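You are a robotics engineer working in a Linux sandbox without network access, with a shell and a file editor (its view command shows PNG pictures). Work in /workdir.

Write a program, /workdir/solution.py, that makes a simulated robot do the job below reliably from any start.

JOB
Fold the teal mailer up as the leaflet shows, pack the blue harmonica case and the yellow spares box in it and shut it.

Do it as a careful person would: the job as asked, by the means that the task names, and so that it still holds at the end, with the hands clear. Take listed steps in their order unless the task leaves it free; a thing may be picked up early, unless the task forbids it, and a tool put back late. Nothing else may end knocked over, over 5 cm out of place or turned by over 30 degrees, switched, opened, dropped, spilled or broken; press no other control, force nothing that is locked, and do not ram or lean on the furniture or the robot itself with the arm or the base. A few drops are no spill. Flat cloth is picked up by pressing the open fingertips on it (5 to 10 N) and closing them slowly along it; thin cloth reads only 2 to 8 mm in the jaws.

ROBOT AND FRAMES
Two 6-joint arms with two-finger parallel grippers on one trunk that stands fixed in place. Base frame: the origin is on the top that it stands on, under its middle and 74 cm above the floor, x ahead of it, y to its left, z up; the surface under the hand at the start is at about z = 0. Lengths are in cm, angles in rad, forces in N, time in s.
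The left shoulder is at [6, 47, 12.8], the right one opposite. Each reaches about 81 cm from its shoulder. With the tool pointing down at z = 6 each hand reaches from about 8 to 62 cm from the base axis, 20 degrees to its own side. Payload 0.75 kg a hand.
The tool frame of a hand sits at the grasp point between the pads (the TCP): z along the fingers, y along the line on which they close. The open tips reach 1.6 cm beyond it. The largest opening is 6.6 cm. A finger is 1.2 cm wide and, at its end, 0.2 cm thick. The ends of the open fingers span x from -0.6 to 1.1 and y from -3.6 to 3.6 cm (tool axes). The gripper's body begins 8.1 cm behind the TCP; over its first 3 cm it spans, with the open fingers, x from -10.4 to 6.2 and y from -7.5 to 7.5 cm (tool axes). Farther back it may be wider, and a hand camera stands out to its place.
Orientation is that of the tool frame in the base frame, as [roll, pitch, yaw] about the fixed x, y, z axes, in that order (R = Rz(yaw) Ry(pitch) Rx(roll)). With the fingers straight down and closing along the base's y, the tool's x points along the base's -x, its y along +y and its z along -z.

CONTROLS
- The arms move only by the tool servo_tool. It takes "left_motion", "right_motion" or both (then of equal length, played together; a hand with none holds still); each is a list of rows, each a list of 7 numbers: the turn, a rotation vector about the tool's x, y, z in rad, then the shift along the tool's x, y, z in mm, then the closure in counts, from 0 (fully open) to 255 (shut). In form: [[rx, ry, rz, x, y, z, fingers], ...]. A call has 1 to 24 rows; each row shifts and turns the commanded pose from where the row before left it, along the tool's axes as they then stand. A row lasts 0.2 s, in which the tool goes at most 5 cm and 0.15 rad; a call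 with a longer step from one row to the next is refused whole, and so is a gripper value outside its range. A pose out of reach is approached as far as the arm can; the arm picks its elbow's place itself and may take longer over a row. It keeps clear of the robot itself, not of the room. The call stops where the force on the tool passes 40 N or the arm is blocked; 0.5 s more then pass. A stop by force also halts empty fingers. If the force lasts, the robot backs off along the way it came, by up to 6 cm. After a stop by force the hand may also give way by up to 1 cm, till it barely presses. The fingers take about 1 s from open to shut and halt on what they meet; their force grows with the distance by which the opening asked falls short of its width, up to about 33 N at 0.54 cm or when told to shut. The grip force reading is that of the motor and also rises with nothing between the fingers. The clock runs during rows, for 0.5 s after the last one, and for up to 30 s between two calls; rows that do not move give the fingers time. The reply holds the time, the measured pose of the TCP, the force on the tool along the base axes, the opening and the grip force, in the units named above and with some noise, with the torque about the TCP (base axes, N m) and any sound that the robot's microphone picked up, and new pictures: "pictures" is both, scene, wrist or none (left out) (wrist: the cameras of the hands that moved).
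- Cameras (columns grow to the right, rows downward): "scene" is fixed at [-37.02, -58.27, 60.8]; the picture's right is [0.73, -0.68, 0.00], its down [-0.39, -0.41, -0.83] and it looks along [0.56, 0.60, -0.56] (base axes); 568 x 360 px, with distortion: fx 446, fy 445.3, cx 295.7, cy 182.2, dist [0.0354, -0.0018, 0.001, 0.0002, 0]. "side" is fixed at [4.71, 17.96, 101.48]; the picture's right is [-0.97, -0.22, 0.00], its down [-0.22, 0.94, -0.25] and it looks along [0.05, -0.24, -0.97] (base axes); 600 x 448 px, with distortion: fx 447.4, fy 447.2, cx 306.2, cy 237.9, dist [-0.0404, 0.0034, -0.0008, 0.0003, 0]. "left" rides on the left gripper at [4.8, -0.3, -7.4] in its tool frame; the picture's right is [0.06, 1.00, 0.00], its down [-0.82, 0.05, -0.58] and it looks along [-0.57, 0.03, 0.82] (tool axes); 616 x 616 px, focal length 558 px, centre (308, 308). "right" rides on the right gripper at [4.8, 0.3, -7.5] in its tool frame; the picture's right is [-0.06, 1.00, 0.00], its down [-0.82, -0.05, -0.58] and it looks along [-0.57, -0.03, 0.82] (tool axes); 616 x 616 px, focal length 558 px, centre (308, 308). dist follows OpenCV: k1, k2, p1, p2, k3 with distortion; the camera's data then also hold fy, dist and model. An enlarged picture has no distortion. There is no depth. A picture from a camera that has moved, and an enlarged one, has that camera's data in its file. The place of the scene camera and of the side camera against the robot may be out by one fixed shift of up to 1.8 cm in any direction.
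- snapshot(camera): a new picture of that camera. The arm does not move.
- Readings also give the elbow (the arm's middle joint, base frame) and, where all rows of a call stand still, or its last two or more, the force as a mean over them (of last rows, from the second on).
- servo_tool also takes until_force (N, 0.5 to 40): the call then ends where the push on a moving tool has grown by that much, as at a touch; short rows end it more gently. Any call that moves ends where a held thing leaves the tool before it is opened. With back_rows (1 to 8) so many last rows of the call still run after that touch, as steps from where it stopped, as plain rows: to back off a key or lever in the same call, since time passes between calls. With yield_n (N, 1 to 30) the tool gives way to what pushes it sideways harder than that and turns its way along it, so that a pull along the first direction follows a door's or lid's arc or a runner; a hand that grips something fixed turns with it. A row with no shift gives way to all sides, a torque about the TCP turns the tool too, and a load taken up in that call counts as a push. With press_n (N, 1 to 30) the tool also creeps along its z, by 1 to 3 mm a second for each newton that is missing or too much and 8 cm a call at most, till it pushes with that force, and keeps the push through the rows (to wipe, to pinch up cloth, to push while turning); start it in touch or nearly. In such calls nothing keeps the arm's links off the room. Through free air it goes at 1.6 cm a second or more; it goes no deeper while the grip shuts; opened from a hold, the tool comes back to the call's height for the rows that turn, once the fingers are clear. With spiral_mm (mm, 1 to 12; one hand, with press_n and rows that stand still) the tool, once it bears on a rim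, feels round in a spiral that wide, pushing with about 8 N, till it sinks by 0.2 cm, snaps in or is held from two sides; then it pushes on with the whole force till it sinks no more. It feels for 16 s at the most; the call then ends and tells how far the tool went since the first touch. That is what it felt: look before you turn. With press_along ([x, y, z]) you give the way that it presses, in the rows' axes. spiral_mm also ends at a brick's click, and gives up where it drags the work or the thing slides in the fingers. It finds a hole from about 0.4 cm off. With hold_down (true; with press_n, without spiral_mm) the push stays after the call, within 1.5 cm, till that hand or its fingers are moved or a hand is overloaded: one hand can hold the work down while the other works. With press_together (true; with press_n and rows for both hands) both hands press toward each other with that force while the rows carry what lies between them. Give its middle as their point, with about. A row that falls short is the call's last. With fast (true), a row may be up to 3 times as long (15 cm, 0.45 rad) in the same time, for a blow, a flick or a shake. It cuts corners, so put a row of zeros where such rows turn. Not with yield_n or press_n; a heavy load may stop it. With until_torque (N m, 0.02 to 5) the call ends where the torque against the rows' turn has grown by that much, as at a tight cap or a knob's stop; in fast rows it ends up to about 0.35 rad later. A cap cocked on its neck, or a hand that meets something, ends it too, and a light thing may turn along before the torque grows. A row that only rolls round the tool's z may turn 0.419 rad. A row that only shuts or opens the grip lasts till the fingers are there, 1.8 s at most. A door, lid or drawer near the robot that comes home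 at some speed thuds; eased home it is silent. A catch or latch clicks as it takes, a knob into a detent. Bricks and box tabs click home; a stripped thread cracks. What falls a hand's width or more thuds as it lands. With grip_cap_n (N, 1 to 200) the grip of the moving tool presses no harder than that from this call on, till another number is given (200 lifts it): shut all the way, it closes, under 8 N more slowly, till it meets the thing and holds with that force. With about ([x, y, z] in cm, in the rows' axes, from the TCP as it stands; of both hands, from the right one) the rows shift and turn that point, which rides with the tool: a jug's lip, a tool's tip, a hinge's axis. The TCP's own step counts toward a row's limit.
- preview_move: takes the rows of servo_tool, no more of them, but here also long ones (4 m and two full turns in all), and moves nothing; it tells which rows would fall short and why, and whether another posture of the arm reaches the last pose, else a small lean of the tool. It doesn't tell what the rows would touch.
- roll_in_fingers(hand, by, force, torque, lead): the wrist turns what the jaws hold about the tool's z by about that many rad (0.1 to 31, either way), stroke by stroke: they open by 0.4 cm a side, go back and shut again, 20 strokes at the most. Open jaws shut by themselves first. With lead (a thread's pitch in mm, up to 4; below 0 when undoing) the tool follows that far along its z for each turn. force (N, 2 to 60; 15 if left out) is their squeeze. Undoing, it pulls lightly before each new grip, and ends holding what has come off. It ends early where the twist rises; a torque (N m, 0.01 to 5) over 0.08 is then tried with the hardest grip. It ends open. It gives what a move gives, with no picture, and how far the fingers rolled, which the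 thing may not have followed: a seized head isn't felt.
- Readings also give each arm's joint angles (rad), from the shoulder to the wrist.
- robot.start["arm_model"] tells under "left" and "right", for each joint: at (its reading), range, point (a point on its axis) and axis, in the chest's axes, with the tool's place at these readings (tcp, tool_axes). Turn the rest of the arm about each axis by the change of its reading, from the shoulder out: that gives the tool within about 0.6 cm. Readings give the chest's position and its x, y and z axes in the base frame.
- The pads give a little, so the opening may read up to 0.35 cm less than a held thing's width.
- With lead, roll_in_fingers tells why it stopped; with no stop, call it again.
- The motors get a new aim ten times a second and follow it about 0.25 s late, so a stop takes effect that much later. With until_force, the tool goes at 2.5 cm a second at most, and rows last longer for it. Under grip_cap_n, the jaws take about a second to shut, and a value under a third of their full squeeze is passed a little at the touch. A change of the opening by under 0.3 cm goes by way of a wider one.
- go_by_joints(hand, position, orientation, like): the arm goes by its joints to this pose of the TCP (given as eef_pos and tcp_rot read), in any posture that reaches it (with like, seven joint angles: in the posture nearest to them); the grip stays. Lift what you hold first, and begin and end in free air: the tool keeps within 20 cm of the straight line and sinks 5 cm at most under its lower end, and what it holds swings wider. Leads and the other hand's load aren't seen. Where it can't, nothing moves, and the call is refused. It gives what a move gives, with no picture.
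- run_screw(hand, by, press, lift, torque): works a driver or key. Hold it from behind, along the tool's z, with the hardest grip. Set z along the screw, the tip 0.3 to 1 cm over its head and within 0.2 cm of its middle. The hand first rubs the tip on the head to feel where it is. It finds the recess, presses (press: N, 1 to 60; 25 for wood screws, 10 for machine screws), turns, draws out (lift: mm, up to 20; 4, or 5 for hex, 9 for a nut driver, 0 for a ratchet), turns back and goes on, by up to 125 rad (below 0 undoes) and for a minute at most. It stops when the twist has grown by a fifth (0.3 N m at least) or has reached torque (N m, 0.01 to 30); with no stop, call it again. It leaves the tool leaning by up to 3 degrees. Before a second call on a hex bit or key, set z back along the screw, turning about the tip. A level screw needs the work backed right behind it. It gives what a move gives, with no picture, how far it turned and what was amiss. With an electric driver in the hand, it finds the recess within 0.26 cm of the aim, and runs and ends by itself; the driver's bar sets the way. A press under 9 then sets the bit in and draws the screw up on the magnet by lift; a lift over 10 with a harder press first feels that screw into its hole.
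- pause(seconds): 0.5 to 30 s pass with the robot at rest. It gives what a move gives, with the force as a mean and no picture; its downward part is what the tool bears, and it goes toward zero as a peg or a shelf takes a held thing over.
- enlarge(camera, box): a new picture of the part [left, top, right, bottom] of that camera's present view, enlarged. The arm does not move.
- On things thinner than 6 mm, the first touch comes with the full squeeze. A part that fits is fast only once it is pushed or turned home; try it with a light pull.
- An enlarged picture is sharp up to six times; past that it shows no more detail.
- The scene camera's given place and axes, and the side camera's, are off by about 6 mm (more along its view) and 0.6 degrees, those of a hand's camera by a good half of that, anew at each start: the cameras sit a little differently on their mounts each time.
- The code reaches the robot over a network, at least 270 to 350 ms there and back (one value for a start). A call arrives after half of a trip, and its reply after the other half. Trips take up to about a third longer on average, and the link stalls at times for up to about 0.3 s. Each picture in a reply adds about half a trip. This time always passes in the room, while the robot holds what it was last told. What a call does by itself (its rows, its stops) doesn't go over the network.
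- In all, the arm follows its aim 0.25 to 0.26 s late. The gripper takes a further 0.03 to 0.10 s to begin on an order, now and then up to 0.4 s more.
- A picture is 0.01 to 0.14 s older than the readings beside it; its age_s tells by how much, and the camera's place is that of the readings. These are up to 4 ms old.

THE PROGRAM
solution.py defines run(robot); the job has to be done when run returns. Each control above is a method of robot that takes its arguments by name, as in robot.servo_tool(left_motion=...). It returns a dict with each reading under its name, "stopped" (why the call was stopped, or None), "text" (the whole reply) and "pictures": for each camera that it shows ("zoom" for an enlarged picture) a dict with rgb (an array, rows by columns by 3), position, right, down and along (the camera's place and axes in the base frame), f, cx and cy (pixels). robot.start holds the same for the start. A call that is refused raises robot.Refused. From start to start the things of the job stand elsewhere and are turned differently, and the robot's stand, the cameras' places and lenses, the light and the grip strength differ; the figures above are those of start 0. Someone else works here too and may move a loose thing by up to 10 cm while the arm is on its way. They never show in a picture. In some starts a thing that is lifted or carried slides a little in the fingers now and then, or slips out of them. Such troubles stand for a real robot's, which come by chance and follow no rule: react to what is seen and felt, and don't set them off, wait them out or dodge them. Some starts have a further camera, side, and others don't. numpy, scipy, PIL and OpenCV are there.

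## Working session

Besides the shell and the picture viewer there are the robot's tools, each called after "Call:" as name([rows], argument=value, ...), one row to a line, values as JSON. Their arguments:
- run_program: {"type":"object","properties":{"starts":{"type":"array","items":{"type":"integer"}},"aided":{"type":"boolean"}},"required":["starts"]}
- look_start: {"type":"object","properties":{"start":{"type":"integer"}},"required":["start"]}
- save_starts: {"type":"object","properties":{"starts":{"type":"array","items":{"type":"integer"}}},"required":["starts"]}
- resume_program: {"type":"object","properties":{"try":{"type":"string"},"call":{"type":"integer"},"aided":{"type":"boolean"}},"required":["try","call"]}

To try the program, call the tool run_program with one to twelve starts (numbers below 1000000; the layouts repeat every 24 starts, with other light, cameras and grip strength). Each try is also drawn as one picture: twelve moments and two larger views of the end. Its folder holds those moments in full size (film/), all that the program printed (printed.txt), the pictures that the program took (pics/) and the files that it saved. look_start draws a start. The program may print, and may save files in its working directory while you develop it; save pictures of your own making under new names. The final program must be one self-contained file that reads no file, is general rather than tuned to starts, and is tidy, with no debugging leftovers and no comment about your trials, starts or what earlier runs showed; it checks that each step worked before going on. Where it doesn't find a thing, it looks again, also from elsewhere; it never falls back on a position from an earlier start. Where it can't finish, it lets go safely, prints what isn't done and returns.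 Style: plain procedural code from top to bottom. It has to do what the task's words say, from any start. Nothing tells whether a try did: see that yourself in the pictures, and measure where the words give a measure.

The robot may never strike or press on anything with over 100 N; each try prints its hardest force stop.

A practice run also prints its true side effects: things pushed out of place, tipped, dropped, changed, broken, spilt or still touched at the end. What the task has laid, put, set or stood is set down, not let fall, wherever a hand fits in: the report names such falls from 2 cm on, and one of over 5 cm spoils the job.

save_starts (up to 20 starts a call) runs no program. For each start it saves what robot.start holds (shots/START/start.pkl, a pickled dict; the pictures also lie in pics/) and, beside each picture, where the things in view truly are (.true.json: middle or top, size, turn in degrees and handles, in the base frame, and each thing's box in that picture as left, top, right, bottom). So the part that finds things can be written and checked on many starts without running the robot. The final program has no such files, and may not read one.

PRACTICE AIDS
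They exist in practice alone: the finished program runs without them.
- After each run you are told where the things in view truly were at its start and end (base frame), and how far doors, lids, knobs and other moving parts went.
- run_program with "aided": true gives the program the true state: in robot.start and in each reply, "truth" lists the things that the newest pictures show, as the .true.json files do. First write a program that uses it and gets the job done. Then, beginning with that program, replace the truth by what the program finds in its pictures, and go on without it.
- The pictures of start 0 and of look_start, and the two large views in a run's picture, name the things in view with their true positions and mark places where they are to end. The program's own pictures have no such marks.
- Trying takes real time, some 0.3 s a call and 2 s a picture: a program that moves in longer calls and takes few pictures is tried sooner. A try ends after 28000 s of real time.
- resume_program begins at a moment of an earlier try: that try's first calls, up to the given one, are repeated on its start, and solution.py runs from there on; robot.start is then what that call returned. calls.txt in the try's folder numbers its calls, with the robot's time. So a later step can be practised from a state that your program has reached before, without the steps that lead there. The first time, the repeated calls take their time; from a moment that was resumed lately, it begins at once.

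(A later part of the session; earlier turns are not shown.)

View /workdir/v/a.png

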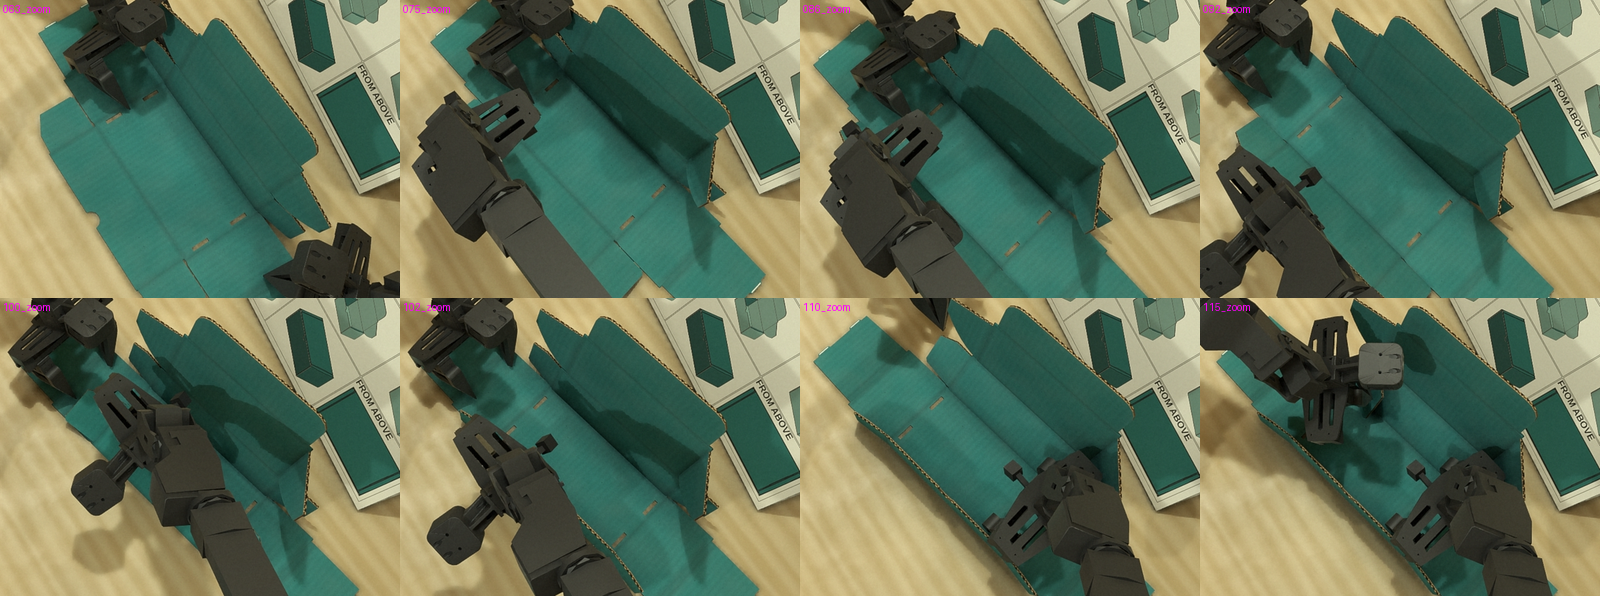

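```bash
cd /workdir && ls && wc -l src/* dev/*.py && cat src/a_geom.py src/b_card.py src/c_arm.py src/d_way.py
```

```text
base.py
brief.sh
dev
dry.py
last.sh
mk.sh
mont.py
old
pics
runs
shots
solution.py
src
start0
v
   60 src/a_geom.py
   66 src/b_card.py
  178 src/c_arm.py
   93 src/d_way.py
   44 dev/box.py
   64 dev/e10.py
   97 dev/e11.py
   50 dev/e6.py
   28 dev/e7.py
   32 dev/e8.py
   89 dev/e9.py
   67 dev/harness.py
   26 dev/kin.py
  142 dev/lib1.py
   31 dev/prim.py
 1067 total
"""Folds the teal mailer, packs the two goods into it and shuts it.

Lengths are in cm, angles of the card and the tool in degrees, joint angles in rad.
A hand's position is that of its fingertips. The mailer's own axes are u (toward
the lid), v (to the left of that) and z, from the middle of its floor.
"""
import cv2
import numpy as np
from scipy import ndimage
from scipy.optimize import least_squares
from scipy.spatial import ConvexHull, cKDTree
from scipy.spatial.transform import Rotation

HANDS = ('left', 'right')
SIDE = {'left': 1, 'right': -1}
OTHER = {'left': 'right', 'right': 'left'}


# ---------------------------------------------------------------- geometry

def sind(a):
    return np.sin(np.radians(a))


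def cosd(a):
    return np.cos(np.radians(a))


def unit(v):
    return np.asarray(v, float) / np.linalg.norm(v)


def turn_x(a):
    c, s = np.cos(a), np.sin(a)
    return np.array([[1, 0, 0], [0, c, -s], [0, s, c]])


def turn_y(a):
    c, s = np.cos(a), np.sin(a)
    return np.array([[c, 0, s], [0, 1, 0], [-s, 0, c]])


def turn_z(a):
    c, s = np.cos(a), np.sin(a)
    return np.array([[c, -s, 0], [s, c, 0], [0, 0, 1]])


def turn(vector):
    return cv2.Rodrigues(np.array(vector, float))[0]


def turn_between(R0, R1):
    return Rotation.from_matrix(R0.T @ R1).as_rotvec()


def lean(azimuth, elevation, roll):
    """Tool axes with the wrist in that direction from the tips; at roll 0 the camera is underneath."""
    a, e, r = np.radians([azimuth, 90 - elevation, roll])
    return turn_z(a) @ turn_y(e) @ turn_z(r) @ np.diag([1., -1, -1])


# ---------------------------------------------------------------- the card

CARD = 0.3
HALF_U, HALF_V, WALL = 5.65, 10.32, 7.3
EAR_V, LID_V, LID_U, TUCK_U = 10.0, 9.2, 12.95, 23.92


def mirrored(half):
    return half + [(u, -v) for u, v in half[::-1]]


def oblong(u0, u1, v0, v1):
    return [(u0, v0), (u1, v0), (u1, v1), (u0, v1)]


def cut_panels():
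    """name: (parent, point on the crease, axis of the crease, outline), all in the flat blank."""
    panels = {
        'floor': (None, None, None, oblong(-HALF_U, HALF_U, -HALF_V, HALF_V)),
        'front': ('floor', (-HALF_U, 0), (0, 1), mirrored(
            [(-HALF_U, EAR_V), (-LID_U, EAR_V), (-LID_U, 1.1), (-12.2, 0.8), (-11.85, 0.01)])),
        'back': ('floor', (HALF_U, 0), (0, -1), oblong(HALF_U, LID_U, -EAR_V, EAR_V)),
        'lid': ('back', (LID_U, 0), (0, -1), oblong(LID_U, TUCK_U, -LID_V, LID_V)),
        'tuck': ('lid', (TUCK_U, 0), (0, -1), mirrored(
            [(TUCK_U, 8.72), (28.2, 8.72), (29.1, 8.55), (29.85, 8.05), (30.35, 7.3), (30.52, 6.4)]))}
    ear = [(5.95, EAR_V), (5.95, 14.8), (6.35, 15.2), (11.1, 15.2), (12.5, 12.8), (12.7, EAR_V)]
    wing = [(13.2, LID_V), (13.3, 10.1), (13.65, 11.1), (14.25, 12.2), (15.1, 13.3), (16.3, 14.45),
            (17.8, 15.55), (20.95, 15.55), (23.2, LID_V)]
    for side, s in SIDE.items():
        for name, parent, v, outline in (
                ('back ear', 'back', EAR_V, ear),
                ('front ear', 'front', EAR_V, [(-u, v) for u, v in ear]),
                ('wing', 'lid', LID_V, wing),
                ('outer', 'floor', HALF_V, oblong(-5.75, 5.75, HALF_V, 17.62)),
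                ('top', side + ' outer', 17.62, oblong(-5.35, 5.35, 17.62, 18.3)),
                ('inner', side + ' top', 18.3, [(-5.33, 18.3), (5.33, 18.3), (5.05, 25.4), (-5.05, 25.4)])):
            panels[f'{side} {name}'] = (parent, (0, s * v), (s, 0), [(a, s * b) for a, b in outline])
    return panels


PANELS = cut_panels()
HULLS = {name: ConvexHull(panel[3]).equations for name, panel in PANELS.items()}
BOX = {'place': np.zeros(3), 'folds': {}}


def box_frame(place=None):
    x, y, heading = BOX['place'] if place is None else place
    return turn_z(np.radians(heading)), np.array([x, y, 0.])


def panel_frames(folds):
    """For each panel the turn and shift that take it from the flat blank's mid-plane to the mailer's axes."""
    frames = {'floor': (np.eye(3), np.array([0, 0, CARD / 2]))}
    for name, (parent, point, axis, _) in list(PANELS.items())[1:]:
        R, t = frames[parent]
        point = np.array([*point, 0.])
        H = turn(np.radians(folds.get(name, 0)) * np.array([*axis, 0.]))
        frames[name] = (R @ H, t + R @ (point - H @ point))
    return frames


def on_panel(name, folds, point):
    R, t = panel_frames(folds)[name]
    return R @ point + t


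# ---------------------------------------------------------------- the arms

TIP, OPEN = 1.6, 6.6
UPPER_ARM, ELBOW_KINK, FOREARM, HAND = np.hypot(30, 6), np.arctan2(6, 30), 30.0, 21.6
LOW = np.array([-3.054, -1.815, 0.035, -3.054, -1.832, -3.054])
HIGH = np.array([3.054, 1.221, 3.106, 3.054, 2.199, 3.054])
SLACK = np.array([2.5, 17, 7, 3.5, 4, 3.5]) / 1000
STIFFNESS = np.array([145, 200, 330, 100, 133, 30]) * 100.0
ARM = {hand: {} for hand in HANDS}
LAST = {}


def shoulder(hand):
    return np.array([6, 47 * SIDE[hand], 12.8])


def forward(hand, q):
    """Fingertips, tool axes, and a point on and the axis of each joint."""
    m = -SIDE[hand]
    base = turn_z(m * q[0])
    upper = base @ turn_y(q[1])
    elbow = shoulder(hand) + upper @ [6, 0, 30]
    fore = upper @ turn_y(q[2] - np.pi / 2)
    wrist = elbow + FOREARM * fore[:, 0]
    rolled = fore @ turn_x(m * q[3])
    bent = rolled @ turn_y(q[4])
    R = bent @ turn_x(m * q[5]) @ turn_y(np.pi / 2)
    points = [shoulder(hand), shoulder(hand), elbow, wrist, wrist, wrist]
    axes = [m * base[:, 2], base[:, 1], base[:, 1], m * fore[:, 0], rolled[:, 1], m * bent[:, 0]]
    return wrist + HAND * R[:, 2], R, np.array(points), np.array(axes)


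def inverse(hand, tip, R, near=None):
    """Joint angles for that pose; of the two postures of the wrist the one nearer to `near`."""
    m = -SIDE[hand]
    w = tip - HAND * R[:, 2] - shoulder(hand)
    d = min(np.linalg.norm(w), UPPER_ARM + FOREARM - 0.01)
    yaw = np.arctan2(w[1], w[0])
    rise = np.arccos((UPPER_ARM ** 2 + d * d - FOREARM ** 2) / (2 * UPPER_ARM * d))
    q1 = np.arctan2(np.hypot(w[0], w[1]), w[2]) - rise - ELBOW_KINK
    q2 = np.pi - np.arccos((UPPER_ARM ** 2 + FOREARM ** 2 - d * d) / (2 * UPPER_ARM * FOREARM)) + ELBOW_KINK
    M = (turn_z(yaw) @ turn_y(q1 + q2 - np.pi / 2)).T @ R @ turn_y(-np.pi / 2)
    both = [np.array([m * yaw, q1, q2, m * np.arctan2(s * M[1, 0], -s * M[2, 0]),
                      s * np.arccos(np.clip(M[0, 0], -1, 1)), m * np.arctan2(s * M[0, 1], s * M[0, 2])])
            for s in (1, -1)]
    return both[0] if near is None else min(both, key=lambda q: np.abs(q - near).sum())


def read_joints(hand, reply=None):
    reply = reply or LAST
    R = Rotation.from_euler('xyz', reply[hand + '_tcp_rot']).as_matrix()
    return inverse(hand, reply[hand + '_eef_pos'] + TIP * R[:, 2], R, np.delete(reply[hand + '_joint angles'], 2))


def hand_pose(hand):
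    """Where the hand truly is: the readings, with the joints' zero errors taken out."""
    return forward(hand, read_joints(hand) + ARM[hand]['zero'])[:2]


def take_over(hand, opening):
    """Go on from where the arm is read to be."""
    arm, q = ARM[hand], read_joints(hand)
    arm.update(sent=forward(hand, q)[:2], q=q + arm['zero'], aim=(*hand_pose(hand), opening, np.zeros(3)),
               lag=np.zeros(6), travel=np.zeros(6), trim=np.zeros(6))


def wake(robot):
    LAST.update(robot.start)
    for hand in HANDS:
        ARM[hand].update(zero=np.zeros(6), sag=np.zeros(6))
        take_over(hand, OPEN)


def command_for(hand, aim):
    """The pose to ask for: the aim, led by as much as friction, sag and the wanted push will hold the arm back."""
    arm = ARM[hand]
    tip, R, _, push = aim
    q = inverse(hand, tip, R, arm['q'])
    step = q - arm['q']
    lag = np.clip(arm['lag'] + step / 0.002, -1, 1)
    travel = np.where(np.abs(lag) < 1, 0, arm['travel'] * (lag == arm['lag']) + np.abs(step))
    trim = arm['trim'] * np.exp(-np.abs(step).max() / 0.3) * np.clip(1 - np.abs(lag - arm['lag']), 0, 1)
    _, _, points, axes = forward(hand, q)
    strain = np.sum(axes * np.cross(tip - points, push), axis=1) / STIFFNESS
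    arm.update(q=q, aim=aim, lag=lag, travel=travel, trim=trim)
    return forward(hand, q - arm['zero'] + SLACK * lag + trim + arm['sag'] + strain)[:2]


def rows_for(aims):
    """The rows that take the hands to their next aims: one, or as many as the step's length needs."""
    steps, rows = {}, {}
    for hand, aim in aims.items():
        tip0, R0 = ARM[hand]['sent']
        tip1, R1 = ARM[hand]['sent'] = command_for(hand, aim)
        steps[hand] = turn_between(R0, R1), R0.T @ (tip1 - TIP * R1[:, 2] - tip0 + TIP * R0[:, 2])
    n = 1 + int(max(max(np.linalg.norm(a) / 0.148, np.linalg.norm(b) / 4.9) for a, b in steps.values()))
    for hand, (swing, shift) in steps.items():
        fingers = round(255 * (1 - aims[hand][2] / OPEN))
        rows[hand] = [[float(x) for x in (*(swing / n), *(turn(-swing * i / n) @ shift * 10 / n), fingers)]
                      for i in range(n)]
    return rows


def play(robot, tracks, **options):
    """Send each hand's aims, a row apart. False if the robot stopped on the way."""
    rows = {hand: [] for hand in tracks}
    for aims in zip(*tracks.values()):
        for hand, more in rows_for(dict(zip(tracks, aims))).items():
            rows[hand] += more
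    LAST['heard'] = ''
    for first in range(0, max(map(len, rows.values())), 24):
        LAST.update(robot.servo_tool(**{h + '_motion': r[first:first + 24] for h, r in rows.items()}, **options))
        LAST['heard'] += LAST['text']
        if LAST['stopped'] or 'out of reach' in LAST['text']:
            for hand in tracks:
                take_over(hand, OPEN * (1 - rows[hand][first][6] / 255))
            return False
    for hand in tracks:
        arm = ARM[hand]
        if not arm['aim'][3].any():
            miss = arm['q'] - arm['zero'] - read_joints(hand)
            gain = np.where(arm['travel'] > 0.015, [.3, .6, .4, .2, .3, .2], 0)
            arm['sag'] = np.clip(arm['sag'] + gain * miss, -0.02, 0.02)
    return True


def between(hand, start, q0, goal, by_joints):
    """The poses from one aim to the next, as a function of the share gone."""
    q1 = inverse(hand, *goal[:2])
    swing = turn_between(start[1], goal[1])
    return lambda t: (start[0] + t * (goal[0] - start[0]),
                      forward(hand, q0 + t * (q1 - q0))[1] if by_joints else start[1] @ turn(t * swing),
                      goal[2], start[3] + t * (goal[3] - start[3]))


def move(robot, ways, speed=15, by_joints=False, **options):
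    """Take each hand through its list of aims (tips, axes, opening, push), in step with the other hand."""
    tracks = {hand: [ARM[hand]['aim']] for hand in ways}
    for k in range(max(map(len, ways.values()))):
        paths, rows = {}, 1
        for hand, way in ways.items():
            start, goal = tracks[hand][-1], way[min(k, len(way) - 1)]
            paths[hand] = between(hand, start, inverse(hand, *start[:2]), goal, by_joints)
            axes = [paths[hand](t)[1] for t in np.linspace(0, 1, 9)]
            swing = 8 * max(np.linalg.norm(turn_between(a, b)) for a, b in zip(axes, axes[1:]))
            rows = max(rows, np.linalg.norm(goal[0] - start[0]) / (0.2 * speed), swing / 0.115)
        rows = int(np.ceil(rows - 1e-6))
        for hand in ways:
            tracks[hand] += [paths[hand](i / rows) for i in range(1, rows + 1)]
    return play(robot, {hand: track[1:] for hand, track in tracks.items()}, **options)


def settle(robot, *hands, within=0.15):
    """Work off what the arms still miss their aims by."""
    for _ in range(3):
        off = [h for h in hands if np.linalg.norm(hand_pose(h)[0] - ARM[h]['aim'][0]) > within]
        if not off:
            return
        for hand in off:
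            arm = ARM[hand]
            miss = arm['q'] - arm['zero'] - read_joints(hand)
            lag = np.where(np.abs(miss) > 0.002, np.sign(miss), arm['lag'])
            arm.update(trim=np.where(np.abs(lag - arm['lag']) < 0.5, arm['trim'] + 0.9 * miss, 0), lag=lag)
        play(robot, {hand: [ARM[hand]['aim']] * 2 for hand in off})


def aim_at(point, R, opening=0.0, push=(0, 0, 0), finger=0, place=None):
    """An aim from figures in the mailer's axes; with `finger` (1 or -1) the point is that finger's tip."""
    B, origin = box_frame(place)
    return origin + B @ (point - R @ [0.3, finger * (opening / 2 + 0.1), 0]), B @ R, opening, B @ push


def shifted(hand, shift, opening=None):
    """The hand's present aim, moved along the base's axes and without any push."""
    tip, R, now, _ = ARM[hand]['aim']
    return tip + shift, R, now if opening is None else opening, np.zeros(3)



# ---------------------------------------------------------------- free ways

ROOM = {'leaflet': (np.array([1., 0]), 40.0)}


def shell(x, y, back, step=1.3):
    """Points on the faces of a block, in tool axes from the fingertips."""
    grid = np.stack(np.meshgrid(*[np.linspace(a, b, 2 + int((b - a) / step)) for a, b in (x, y, back)],
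                                indexing='ij'), -1)
    outside = np.ones(grid.shape[:3], bool)
    outside[1:-1, 1:-1, 1:-1] = False
    return grid[outside] * [1, 1, -1]


GRIPPER = np.vstack([shell((-2.3, 2.3), (-7.5, 7.5), (9.2, 11.3)), shell((4.1, 6.2), (-1.5, 1.5), (8.7, 10.5)),
                     shell((-11.7, -6.5), (-2.2, 2.2), (11.2, 15.3), 2), shell((-6, -3), (-2.2, 2.2), (11.5, 13), 2),
                     shell((-4, 2.5), (-3.5, 3.5), (12, 23), 2.5)])
FINGER = np.array([(x, y, -back) for back, thick in ((0, 0.15), (1.3, 0.7), (2.7, 1.3), (4, 1.85), (5.5, 2.4), (7, 2.6))
                   for x in (-0.2 - 0.35 * back, 0.85 + 0.28 * back) for y in (0, thick)])


def hand_points(hand, q, opening):
    tip, R, joints, axes = forward(hand, q)
    finger = FINGER + [0, opening / 2, 0]
    ring = [3.3 * (cosd(a) * axes[2] + sind(a) * np.cross(axes[2], axes[3])) for a in range(0, 360, 60)]
    forearm = (np.linspace(joints[2], joints[3], 10)[:, None] + ring).reshape(-1, 3)
    return np.vstack([tip + np.vstack([finger, finger * [1, -1, 1], GRIPPER]) @ R.T, forearm])


def gaps_to_card(points):
    B, origin = box_frame()
    points, gaps = (points - origin) @ B, np.full(len(points), 4.0)
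    for name, (R, t) in panel_frames(BOX['folds']).items():
        close = np.flatnonzero(np.abs((points - t) @ R[:, 2]) < 4)
        local, edges = (points[close] - t) @ R, HULLS[name]
        beside = np.max(local[:, :2] @ edges[:, :2].T + edges[:, 2], axis=1, initial=0)
        gaps[close] = np.minimum(gaps[close], np.hypot(beside, local[:, 2]))
    return gaps


def clearances(hand, aims):
    """For each aim, how near the hand comes to the card, the room, the other arm or the end of a joint."""
    joints = np.array([inverse(hand, *aim[:2]) for aim in aims])
    P = np.vstack([hand_points(hand, q, aim[2]) for q, aim in zip(joints, aims)])
    x, y, z = P.T
    other = ARM[OTHER[hand]]
    normal, edge = ROOM['leaflet']
    gaps = np.min([
        z, gaps_to_card(P),
        np.hypot(x + 0.27 * np.maximum(z - 8, 0), y) - np.where(z < 10, 6, 3.5),
        np.hypot(x - 6, np.abs(y) - 47) - np.where(z < 3, 11, np.where(z < 20, 7.5, -9)),
        np.where((y > 10) & (x < 30), z - 3.2, 9),
        np.where((y < 18) & (z < 28), edge + 0.55 * z - P[:, :2] @ normal, 9),
        np.where((y > 29) | (y < -41), z - 6, 9),
        cKDTree(hand_points(OTHER[hand], other['q'], other['aim'][2])).query(P, distance_upper_bound=6)[0] - 1.5,
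    ], axis=0).reshape(len(aims), -1).min(axis=1)
    stretch = [np.linalg.norm(forward(hand, q)[0] - aim[0]) for q, aim in zip(joints, aims)]
    return np.min([gaps, 15 * np.minimum(joints - LOW, HIGH - joints).min(axis=1), 12 * (joints[:, 4] - 0.1),
                   12 * (2.85 - joints[:, 2]), 4 - 20 * np.array(stretch)], axis=0)


def leg_cost(hand, start, goal):
    length = np.linalg.norm(goal[0] - start[0]) + 10 * np.abs(inverse(hand, *goal[:2]) - inverse(hand, *start[:2]))[3:].max()
    path = between(hand, start, inverse(hand, *start[:2]), goal, True)
    gaps = clearances(hand, [path(t) for t in np.linspace(0, 1, 2 + int(length / 2))])
    return length * (1 + np.mean(300 * np.exp(-2.5 * np.maximum(gaps, -1))))


def free_way(hand, goal):
    """The cheapest of some ways that back off first, then turn and cross over, then close in."""
    start = (*ARM[hand]['aim'][:3], np.zeros(3))
    B, s = box_frame()[0], SIDE[hand]

    def corners(aim):
        shifts = [B @ d for d in ((0, 0, 0.1), (0, 0, 5), (0, 0, 10), (0, 7 * s, 4), (-5, 0, 10), (-3, 7 * s, 10),
                                  (0, 14 * s, 7))] + [-7 * aim[1][:, 2]]
        return [(aim[0] + d, *aim[1:]) for d in shifts]

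    outs = [(leg_cost(hand, start, c), c) for c in corners(start)]
    ins = [(leg_cost(hand, c, goal), c) for c in corners(goal)]
    best, way = np.inf, None
    for (a, first), (b, second) in sorted(((o, i) for o in outs for i in ins), key=lambda p: p[0][0] + p[1][0]):
        if a + b + np.linalg.norm(first[0] - second[0]) < best:
            cost = a + b + leg_cost(hand, first, second)
            if cost < best:
                best, way = cost, [first, second, goal]
    return way


def travel(robot, hand, goal):
    return move(robot, {hand: free_way(hand, goal)}, speed=20, by_joints=True)
```

```bash
cd /workdir && cat dev/harness.py dev/prim.py dev/e11.py mk.sh last.sh brief.sh
```

```text
# ---- development harness
import pickle, copy, sys, traceback, time
np.set_printoptions(precision=2, suppress=True, linewidth=200)
DQ9={'left':np.radians([0.53,0.64,-0.75,-1.99,0.57,1.57]),'right':np.radians([-0.47,0.48,-0.31,-0.33,1.38,-2.16])}
TRUTH={}; LOG=[]; DEV={}
STATE=[k for k in ('ARM','BOX','TRUTH','DEV','CAL','ROOM') if k in globals()]
TN={'back wall':'back','front wall':'front','lid':'lid','tuck flap':'tuck'}
for s_ in HANDS:
    for a_,b_ in (('back ear',)*2,('front ear',)*2,('lid wing','wing'),('outer wall','outer'),('wall top','top'),('inner wall','inner')): TN[f'{s_} {a_}']=f'{s_} {b_}'
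def angles(r):
    s=''
    for t in sorted(r.get('truth',[]),key=lambda t:t['name']):
        if t['name']=='teal mailer': s+=f" box{t['centre']} yaw{t['yaw']+90:.0f}"+(f" tilt{t['tilt']}" if t['tilt'] else '')
        elif 'now' in t and abs(t['now'])>=1.5: s+=' '+''.join(w[0] for w in t['name'].split()[2:]).upper()+f"={t['now']:.0f}"
    return s
class Logged:
    def __init__(s,robot,n=0): s.r=robot; s.start=robot.start; s.Refused=robot.Refused; s.n=n
    def __getattr__(s,name):
        f=getattr(s.r,name)
        def call(**kw):
            st=[fr for fr in traceback.extract_stack()[:-1] if fr.name not in ('play','move','<listcomp>','<dictcomp>')]
            tag='/'.join(fr.name for fr in st[-2:] if fr.name not in('run','main'))+f':{st[-1].lineno}'
            DEV['tag']=tag
            r=f(**kw); s.n+=1
            for t in r.get('truth',[]) if r.get('pictures') else []: TRUTH[t['name']]=t
            LOG.append(dict(n=s.n,tag=tag,r=r,aim={h:ARM[h]['aim'] for h in HANDS},box=copy.deepcopy(BOX)))
            line=f"{s.n} t={r.get('clock')} {tag}"
            if name=='servo_tool':
                LAST.update(r); B,c=box_frame()
                for h in HANDS:
                    if h+'_motion' in kw:
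                        p,R=hand_pose(h); e=B.T@(p-ARM[h]['aim'][0]); p=B.T@(p+0.3*R[:,0]-c)
                        f1=lambda v,d:' '.join(f'{x:.{d}f}' for x in v)
                        line+=f" | {h[0]} {f1(p,1)} e {f1(e*10,0)} F {f1(r[h+'_ft_force'],0)} w {r[h+'_width']:.2f}"
                line+=' '+' '.join(l for l in r['text'].split('\n') if not l.startswith(('left_','right_','chest','clock','stops so far','left joints','right joints')))
            if r.get('pictures'): line+=' '+str(kw.get('camera',''))+angles(r)
            if not DEV.get('quiet'): print(line)
            return r
        return call
def mark(robot,name):
    LOG.append(dict(mark=name,n=robot.n,state=copy.deepcopy({k:globals()[k] for k in STATE})))
    print(f'=== mark {name} at call {robot.n}')
def zoom(robot,P=(3,0,4),rad=20,cam='side'):
    B,o=box_frame(); P=o+B@P
    c=DEV['cams'][cam]; d=P-c['position']; z=d@c['along']; q=[c['cx']+c['f']*(d@c['right'])/z,c['cy']+c['f']*(d@c['down'])/z]
    k=rad*c['f']/np.linalg.norm(d); H,W=c['rgb'].shape[:2]
    return robot.enlarge(camera=cam,box=[int(np.clip(q[0]-k*1.3,0,W-20)),int(np.clip(q[1]-k*0.9,0,H-20)),int(np.clip(q[0]+k*1.3,20,W)),int(np.clip(q[1]+k*0.9,20,H))])
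def true_box():
    t=TRUTH['teal mailer']; BOX['place']=np.array([*t['centre'][:2],t['yaw']+90.])
def run(robot):
    robot=Logged(robot); stage=None
    if RESUME:
        import glob
        e=[e for e in pickle.load(open(glob.glob(f'/workdir/runs/{RESUME[0]}*/log.pkl')[0],'rb')) if e.get('mark')==RESUME[1]][-1]
        for k,v in e['state'].items(): globals()[k].update(v)
        LAST.update(robot.start); robot.n=e['n']; stage=RESUME[1]; LOG.append(e)
    else:
        DEV['cams']=robot.start['pictures']; TRUTH.update({t['name']:t for t in robot.start.get('truth',[])}); wake(robot)
        LOG.append(dict(n=0,tag='start',r=robot.start))
    try:
        names=[f.__name__ for f in STEPS]
        for f in STEPS[names.index(stage)+1 if stage else 0:]:
            f(robot); mark(robot,f.__name__)
    except Exception: traceback.print_exc(file=sys.stdout)
    finally:
        if not DEV.get('dry'): pickle.dump(LOG,open('log.pkl','wb')); print('\n'*3000)
def V(*a): return np.array(a,float)
def see(robot,*a):
    zoom(robot,*a)
    if not DEV.get('dry'):
        true_box()
        for k,n in TN.items():
            if 'teal mailer '+k in [t['name'] for t in LOG[-1]['r']['truth']]: BOX['folds'][n]=TRUTH['teal mailer '+k]['now']
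def F(**k):
    f=dict(BOX['folds']); f.update({a.replace('_',' '):b for a,b in k.items()}); return f
def at(aim,folds):
    if DEV.get('dry'): DEV.setdefault('ff',{})[tuple(np.round(aim[0],4))]=folds
    return aim
def hold(robot,h,uv,R,force=9,w=OPEN):
    travel(robot,h,aim_at(V(*uv,1.5),R,w)); settle(robot,h,within=0.4)
    move(robot,{h:[aim_at(V(*uv,0.35),R,w),aim_at(V(*uv,0.35),R,w,V(0,0,-force))]},speed=3)
def pry(robot,h,hinge,az,r,el,roll,upto=45,cap=7):
    out=V(cosd(az),sind(az),0); up=V(0,0,1); H=V(*hinge,0.05); R=lean(az,el,roll); f=-np.sign(R[2,1])
    def P(a,dr=0,dz=0,w=OPEN,F=0,wg=OPEN):
        tip,RR,_,push=aim_at(H+(r+dr)*(out*cosd(a)+up*sind(a))+dz*up,R,wg,-F*up,f); return tip,RR,w,push
    for _ in range(2):
        travel(robot,h,P(0,0.7,3)); move(robot,{h:[P(0,0.7,1)]}); settle(robot,h,within=0.25)
        move(robot,{h:[P(0,0.7,0,OPEN,3)]},speed=3)
        move(robot,{h:[P(0,-0.4,0,OPEN,2)]},speed=3)
        move(robot,{h:[P(0,-0.2,0,0,2,5.4)]*2},speed=1,grip_cap_n=cap)
        move(robot,{h:[P(0,-0.6,0,0,1,5.5)]+[P(a,-0.6,0,0,0,5.5) for a in (0,1,2,4,6,9,12)]+[P(a,-0.4,0,0,0,5.5) for a in range(15,upto+1,3)]},speed=3)
        ok=DEV.get('dry') or LAST[h+'_width']>0.12
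        if ok: robot.pause(seconds=2)
        move(robot,{h:[P(upto,0.3,0,OPEN,0,5.4)]*2},speed=5,grip_cap_n=200)
        if ok: return P
        print('PRY FAILED'); see(robot)
    assert 0
END={'back':1,'front':-1}
def setup(robot):
    true_box()
    for h in HANDS: ARM[h]['zero']=DQ9[h]; take_over(h,OPEN)
    Rh=lean(-90,80,0)
    travel(robot,'left',aim_at(V(9,17,8),lean(90,65,90),OPEN))
    hold(robot,'right',(0,0),Rh)
    BOX['place']=V(9,-16,0)
    move(robot,{'right':[aim_at(V(0,0,0.35),Rh,OPEN,V(0,0,-11))]},speed=5)
    hold(robot,'right',(9.5,-5),Rh); see(robot)
ROLL={'back':90,'front':-90}
def ear(wall,bw,e,phi,w=0,f=0,out=0):
    d=END[wall]; n=f'left {wall} ear'; folds=F(**{wall:bw,n:e}); R=panel_frames(folds)[n][0]@lean(90-d*phi,0,ROLL[wall])
    return at(aim_at(on_panel(n,folds,V(9*d,12.8,-0.25*abs(f)))-out*R[:,2],R,w,finger=f),folds)
def pinch_ear(robot,wall):
    d=END[wall]; u=9*d; E=lambda *a:ear(wall,*a)
    pry(robot,'left',(u,10),90,5.2,70,ROLL[wall],45)
    R1=lean(90,45,ROLL[wall]); f=-np.sign(R1[2,1])
    move(robot,{'left':[aim_at(V(u,16.3,3),R1,3.5,finger=f),aim_at(V(u,16.3,0.5),R1,3.5,finger=f)]},by_joints=True); settle(robot,'left')
    move(robot,{'left':[aim_at(V(u,14.2,0.5),R1,3.5,finger=f),aim_at(V(u,13.2,1.5),R1,3.5,finger=f),E(0,50,0,3.5,f),E(0,55,40,3.5,f)]},speed=3)
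    move(robot,{'left':[E(0,55,40,w,f) for w in (2.5,1.5,0.6)]+[E(0,55,40)]*3},speed=3)
def back_up(robot):
    pinch_ear(robot,'back')
    travel(robot,'right',aim_at(V(12,-19,7),lean(-60,60,0)))
    move(robot,{'left':[ear('back',b,55-b/6.5,40) for b in range(5,66,5)]},speed=4); BOX['folds']['back']=65
def carry(robot):
    ROOM['leaflet']=(V(1,0),44.); wall='back'; E=lambda b:np.interp(b,[65,90,110,130,150],[0,-15,-32,-45,-50])
    BOX['place']=place=V(27.3,-18,8); BOX['folds'].update({'back':65,'left back ear':45})
    move(robot,{'left':[ear('back',65,45,40)]+[ear('back',65,e,40) for e in range(40,-1,-5)],'right':[shifted('right',V(0,-2,6))]},speed=8)
    move(robot,{'left':[ear(wall,x,E(x),40) for x in range(68,161,4)]},speed=5); BOX['folds'].update({wall:143,'left back ear':-40}); BOX['place']=place+V(-2.8,0.6,-11); see(robot)
    P=lambda a,up=0:at(aim_at(on_panel(wall,{wall:a},V(HALF_U+5.8,-4,-0.25))+V(0,0,up),lean(-60,65,-30)),F(**{wall:a}))
    travel(robot,'right',P(141,2)); move(robot,{'right':[P(157)]},speed=3); zoom(robot); robot.pause(seconds=2)
    move(robot,{'right':[P(143,3)]},speed=6); hold(robot,'right',(1,-17.3),lean(-55,52,0),11,0)
    BOX['place']=place+V(-1,0.2,-4)
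    move(robot,{'left':[ear(wall,x,E(x),40) for x in range(152,127,-4)]},speed=5,grip_cap_n=10); zoom(robot)
    move(robot,{'left':[ear(wall,x,E(x),40) for x in range(124,107,-4)]},speed=5,grip_cap_n=4); zoom(robot)
    move(robot,{'left':[ear(wall,x,E(x),40,w) for x,w in ((106,0.6),(102,1),(98,1.5),(94,2),(90,3),(90,4))]+[ear(wall,90,-15,40,4,out=5)]},speed=5,grip_cap_n=200)
    BOX['folds'].update({wall:86,'left back ear':-10}); BOX['place']=place+V(-3,0.6,-11); see(robot)
def front_pry(robot):
    R=lean(92,38,0); A=lambda u,v,z,F=0:aim_at(V(u,v,z),R,OPEN,V(0,0,-F))
    move(robot,{'left':[A(4.5,13,3.5),A(3.3,9.8,0.9)]},speed=6); settle(robot,'left',within=0.3)
    move(robot,{'left':[A(2.5,9.8,0.7),A(2.5,9.8,0.35),A(2.5,9.8,0.35,9)]},speed=3); see(robot)
    pry(robot,'right',(-HALF_U,7),180,7.3,70,-90,45,cap=12); BOX['folds']['front']=23; see(robot)
def front_up(robot):
    def P(a,h=6.2):
        R=lean(240,65,120)
        return at(aim_at(on_panel('front',{'front':a},V(-HALF_U-h,8,-0.3)),R),F(front=max(a,23)))
    travel(robot,'right',P(30,8.5)); move(robot,{'left':[aim_at(V(3.5,17,5),lean(90,41,0),OPEN)]}); hold(robot,'left',(0,16.6),lean(90,48,0),11); see(robot)
    move(robot,{'right':[P(7,8.3)]},speed=6); settle(robot,'right',within=0.3)
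    move(robot,{'right':[P(a) for a in range(10,156,5)]},speed=6); robot.pause(seconds=3); zoom(robot)
    move(robot,{'right':[P(a) for a in range(150,64,-10)]},speed=8); BOX['folds']['front']=87; see(robot)
SWEEP={'left back':[[70, 45, -40], [90, 40, -15], [95, 45, 0], [95, 50, 20], [120, 50, 10], [140, 50, -10]],
       'left front':[[135, 65, 30], [130, 55, 35], [145, 50, 10], [130, 50, 35], [120, 50, 45], [120, 60, 55]]}
def sweep_aim(side,wall,e,l=3.9,up=0):
    d=END[wall]; n=f'{side} {wall} ear'; f=dict(BOX['folds']); f[n]=e
    R=lean(*[np.interp(e,[-30,5,40,75,110,150],c) for c in zip(*SWEEP[f'{side} {wall}'])])
    return at(aim_at(on_panel(n,f,V(d*(HALF_U+np.interp(e,[-30,35,95],[2,2,3.5])),SIDE[side]*(EAR_V+l),-0.5))+V(0,0,up),R),f if e>0 else F())
def sweep(robot,side,wall):
    S=lambda *a,**k:sweep_aim(side,wall,*a,**k)
    travel(robot,side,S(-30))
    move(robot,{side:[S(e) for e in range(-10,151,10)]},speed=6); robot.pause(seconds=2); zoom(robot)
    move(robot,{side:[S(e) for e in range(140,59,-20)]},speed=8); BOX['folds'][f'{side} {wall} ear']=80; see(robot)
def left_ears(robot):
    travel(robot,'left',sweep_aim('left','back',-30,l=7,up=2))
    R=lean(-90,80,180)
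    travel(robot,'right',aim_at(V(-2.5,-6.5,9),R,2)); move(robot,{'right':[aim_at(V(-0.8,-6.5,5),R,2),aim_at(V(-0.8,-6.5,1.2),R,2)]},speed=8); BOX['folds'].update(back=80,front=80)
    move(robot,{'right':[aim_at(V(-0.8,-6.5,1),R,OPEN)]*3+[aim_at(V(-0.8,-6.5,0.35),R,OPEN),aim_at(V(-0.8,-6.5,0.35),R,OPEN,V(0,0,-11))]},speed=3); see(robot)
    sweep(robot,'left','back'); sweep(robot,'left','front')
def raise_side(robot):
    h='left'; s=1; R=lean(-90,80,180)
    travel(robot,h,aim_at(V(-1.5,s*23,8),lean(s*90,70,-s*90),OPEN))
    move(robot,{'right':[aim_at(V(-0.8,-6.5,1),R,OPEN)]+[aim_at(V(-0.8,-6.5,1),R,0)]*2+[aim_at(V(-2.3,-6.5,1),R),aim_at(V(-2.3,-6.5,0.35),R),aim_at(V(-2.3,-6.5,0.35),R,0,V(0,0,-11))]},speed=3); see(robot)
    pry(robot,h,(-1.5,s*18.3),s*90,7.1,70,-s*90,45); BOX['folds'][h+' inner']=21
    A=lambda v,z,el=55,w=0,r=40:aim_at(V(-1.5,s*v,z),lean(s*90,el,-s*r),w)
    move(robot,{h:[A(27,7,68,OPEN,90),A(27,5,60)]}); move(robot,{h:[A(26.2,1)]},speed=5); settle(robot,h,within=0.3); zoom(robot)
    move(robot,{h:[A(24.3,1.2),A(21.5,4.5),A(18.5,7),A(15,7.5)]},speed=6); zoom(robot)
    move(robot,{h:[A(12,6.6),A(9.3,6.2)]},speed=6); zoom(robot)
    move(robot,{h:[A(19,8)]},speed=8); BOX['folds'].update({h+' outer':58,h+' top':20}); see(robot)
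def nudge(robot):
    def N(wall,a):
        h,v,R={'back':(11.5,10.5,lean(60,40,-50)),'front':(6.3,7,lean(165,63,40))}[wall]
        return at(aim_at(on_panel(wall,{wall:a},V(END[wall]*(HALF_U+h),v,-0.45)),R),F(**{wall:max(a,75)}))
    for wall in END:
        travel(robot,'left',N(wall,62)); move(robot,{'left':[N(wall,a) for a in (75,89)]},speed=4); zoom(robot); move(robot,{'left':[N(wall,70)]},speed=6); BOX['folds'][wall]=86
    see(robot)
def roll(robot):
    h='left'; s=1
    def A(v,z,el,w=OPEN):
        R=lean(s*90,el,-s*90); return aim_at(V(-1.5,s*v,z),R,w,finger=np.sign(R[:,1]@V(0,s,0)))
    travel(robot,h,A(21,7,45)); BOX['folds'].update({h+' outer':90,h+' top':90,h+' inner':90})
    move(robot,{h:[A(16,4.5,45),A(13,5.3,45),A(10.6,5.6,45)]},speed=5); zoom(robot)
    move(robot,{h:[A(10.6,5.6,60),A(10.6,5.2,72),A(10.6,4.3,78)]},speed=3); zoom(robot)
    move(robot,{h:[A(10.6,3.5,80,6)]+[A(10.6,3.3,94-2.4*w,w) for w in (5.5,5,4.5,4,3.5,3,2.5)]},speed=2); zoom(robot)
    move(robot,{h:[A(10.6,3.3,90,w) for w in (2,1.5,1)]},speed=2); zoom(robot)
    move(robot,{h:[shifted(h,V(0,0,0),0)]*2}); zoom(robot)
    move(robot,{h:[shifted(h,V(0,0,0),4)]*2}); see(robot); zoom(robot,cam='scene')
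STEPS=[setup,back_up,carry,front_pry,front_up,left_ears,raise_side,nudge,roll]
#!/bin/bash
# usage: mk.sh experiment [run mark]
cd /workdir; (cat src/*.py dev/harness.py dev/prim.py dev/$1.py; if [ -n "$2" ]; then echo "RESUME=('$2','$3')"; else echo "RESUME=None"; fi) > solution.py
[ -n "$2" ] && grep -H "mark $3 " runs/$2*/printed.txt; python3 -c "compile(open('solution.py').read(),'s','exec')"
#!/bin/bash
# usage: last.sh cols width cut -> prints the last run's log and makes v/a.png of its pictures
d=${D:-$(ls -d /workdir/runs/* | tail -1)}; echo $d
grep -v '^$' $d/printed.txt | grep -vE "/settle:|/travel:.* w [0-9.]* *$" | cut -c1-${3:-210}
cd $d/pics; F=$(ls *.png | grep -v '^000' ); [ -n "$F" ] && python3 /workdir/mont.py /workdir/v/a.png ${1:-4} ${2:-350} $F
#!/bin/bash
# usage: brief.sh [extra pattern] [cols] [width]
/workdir/last.sh ${2:-6} ${3:-280} 190 | sed 's/t=None //; s/ side box/ /; s#/zoom:[0-9]*##' | grep -E "runs/|\] yaw|mark|PRY|stop|reach|Error|line |lick|thud${1:+|$1}"
```

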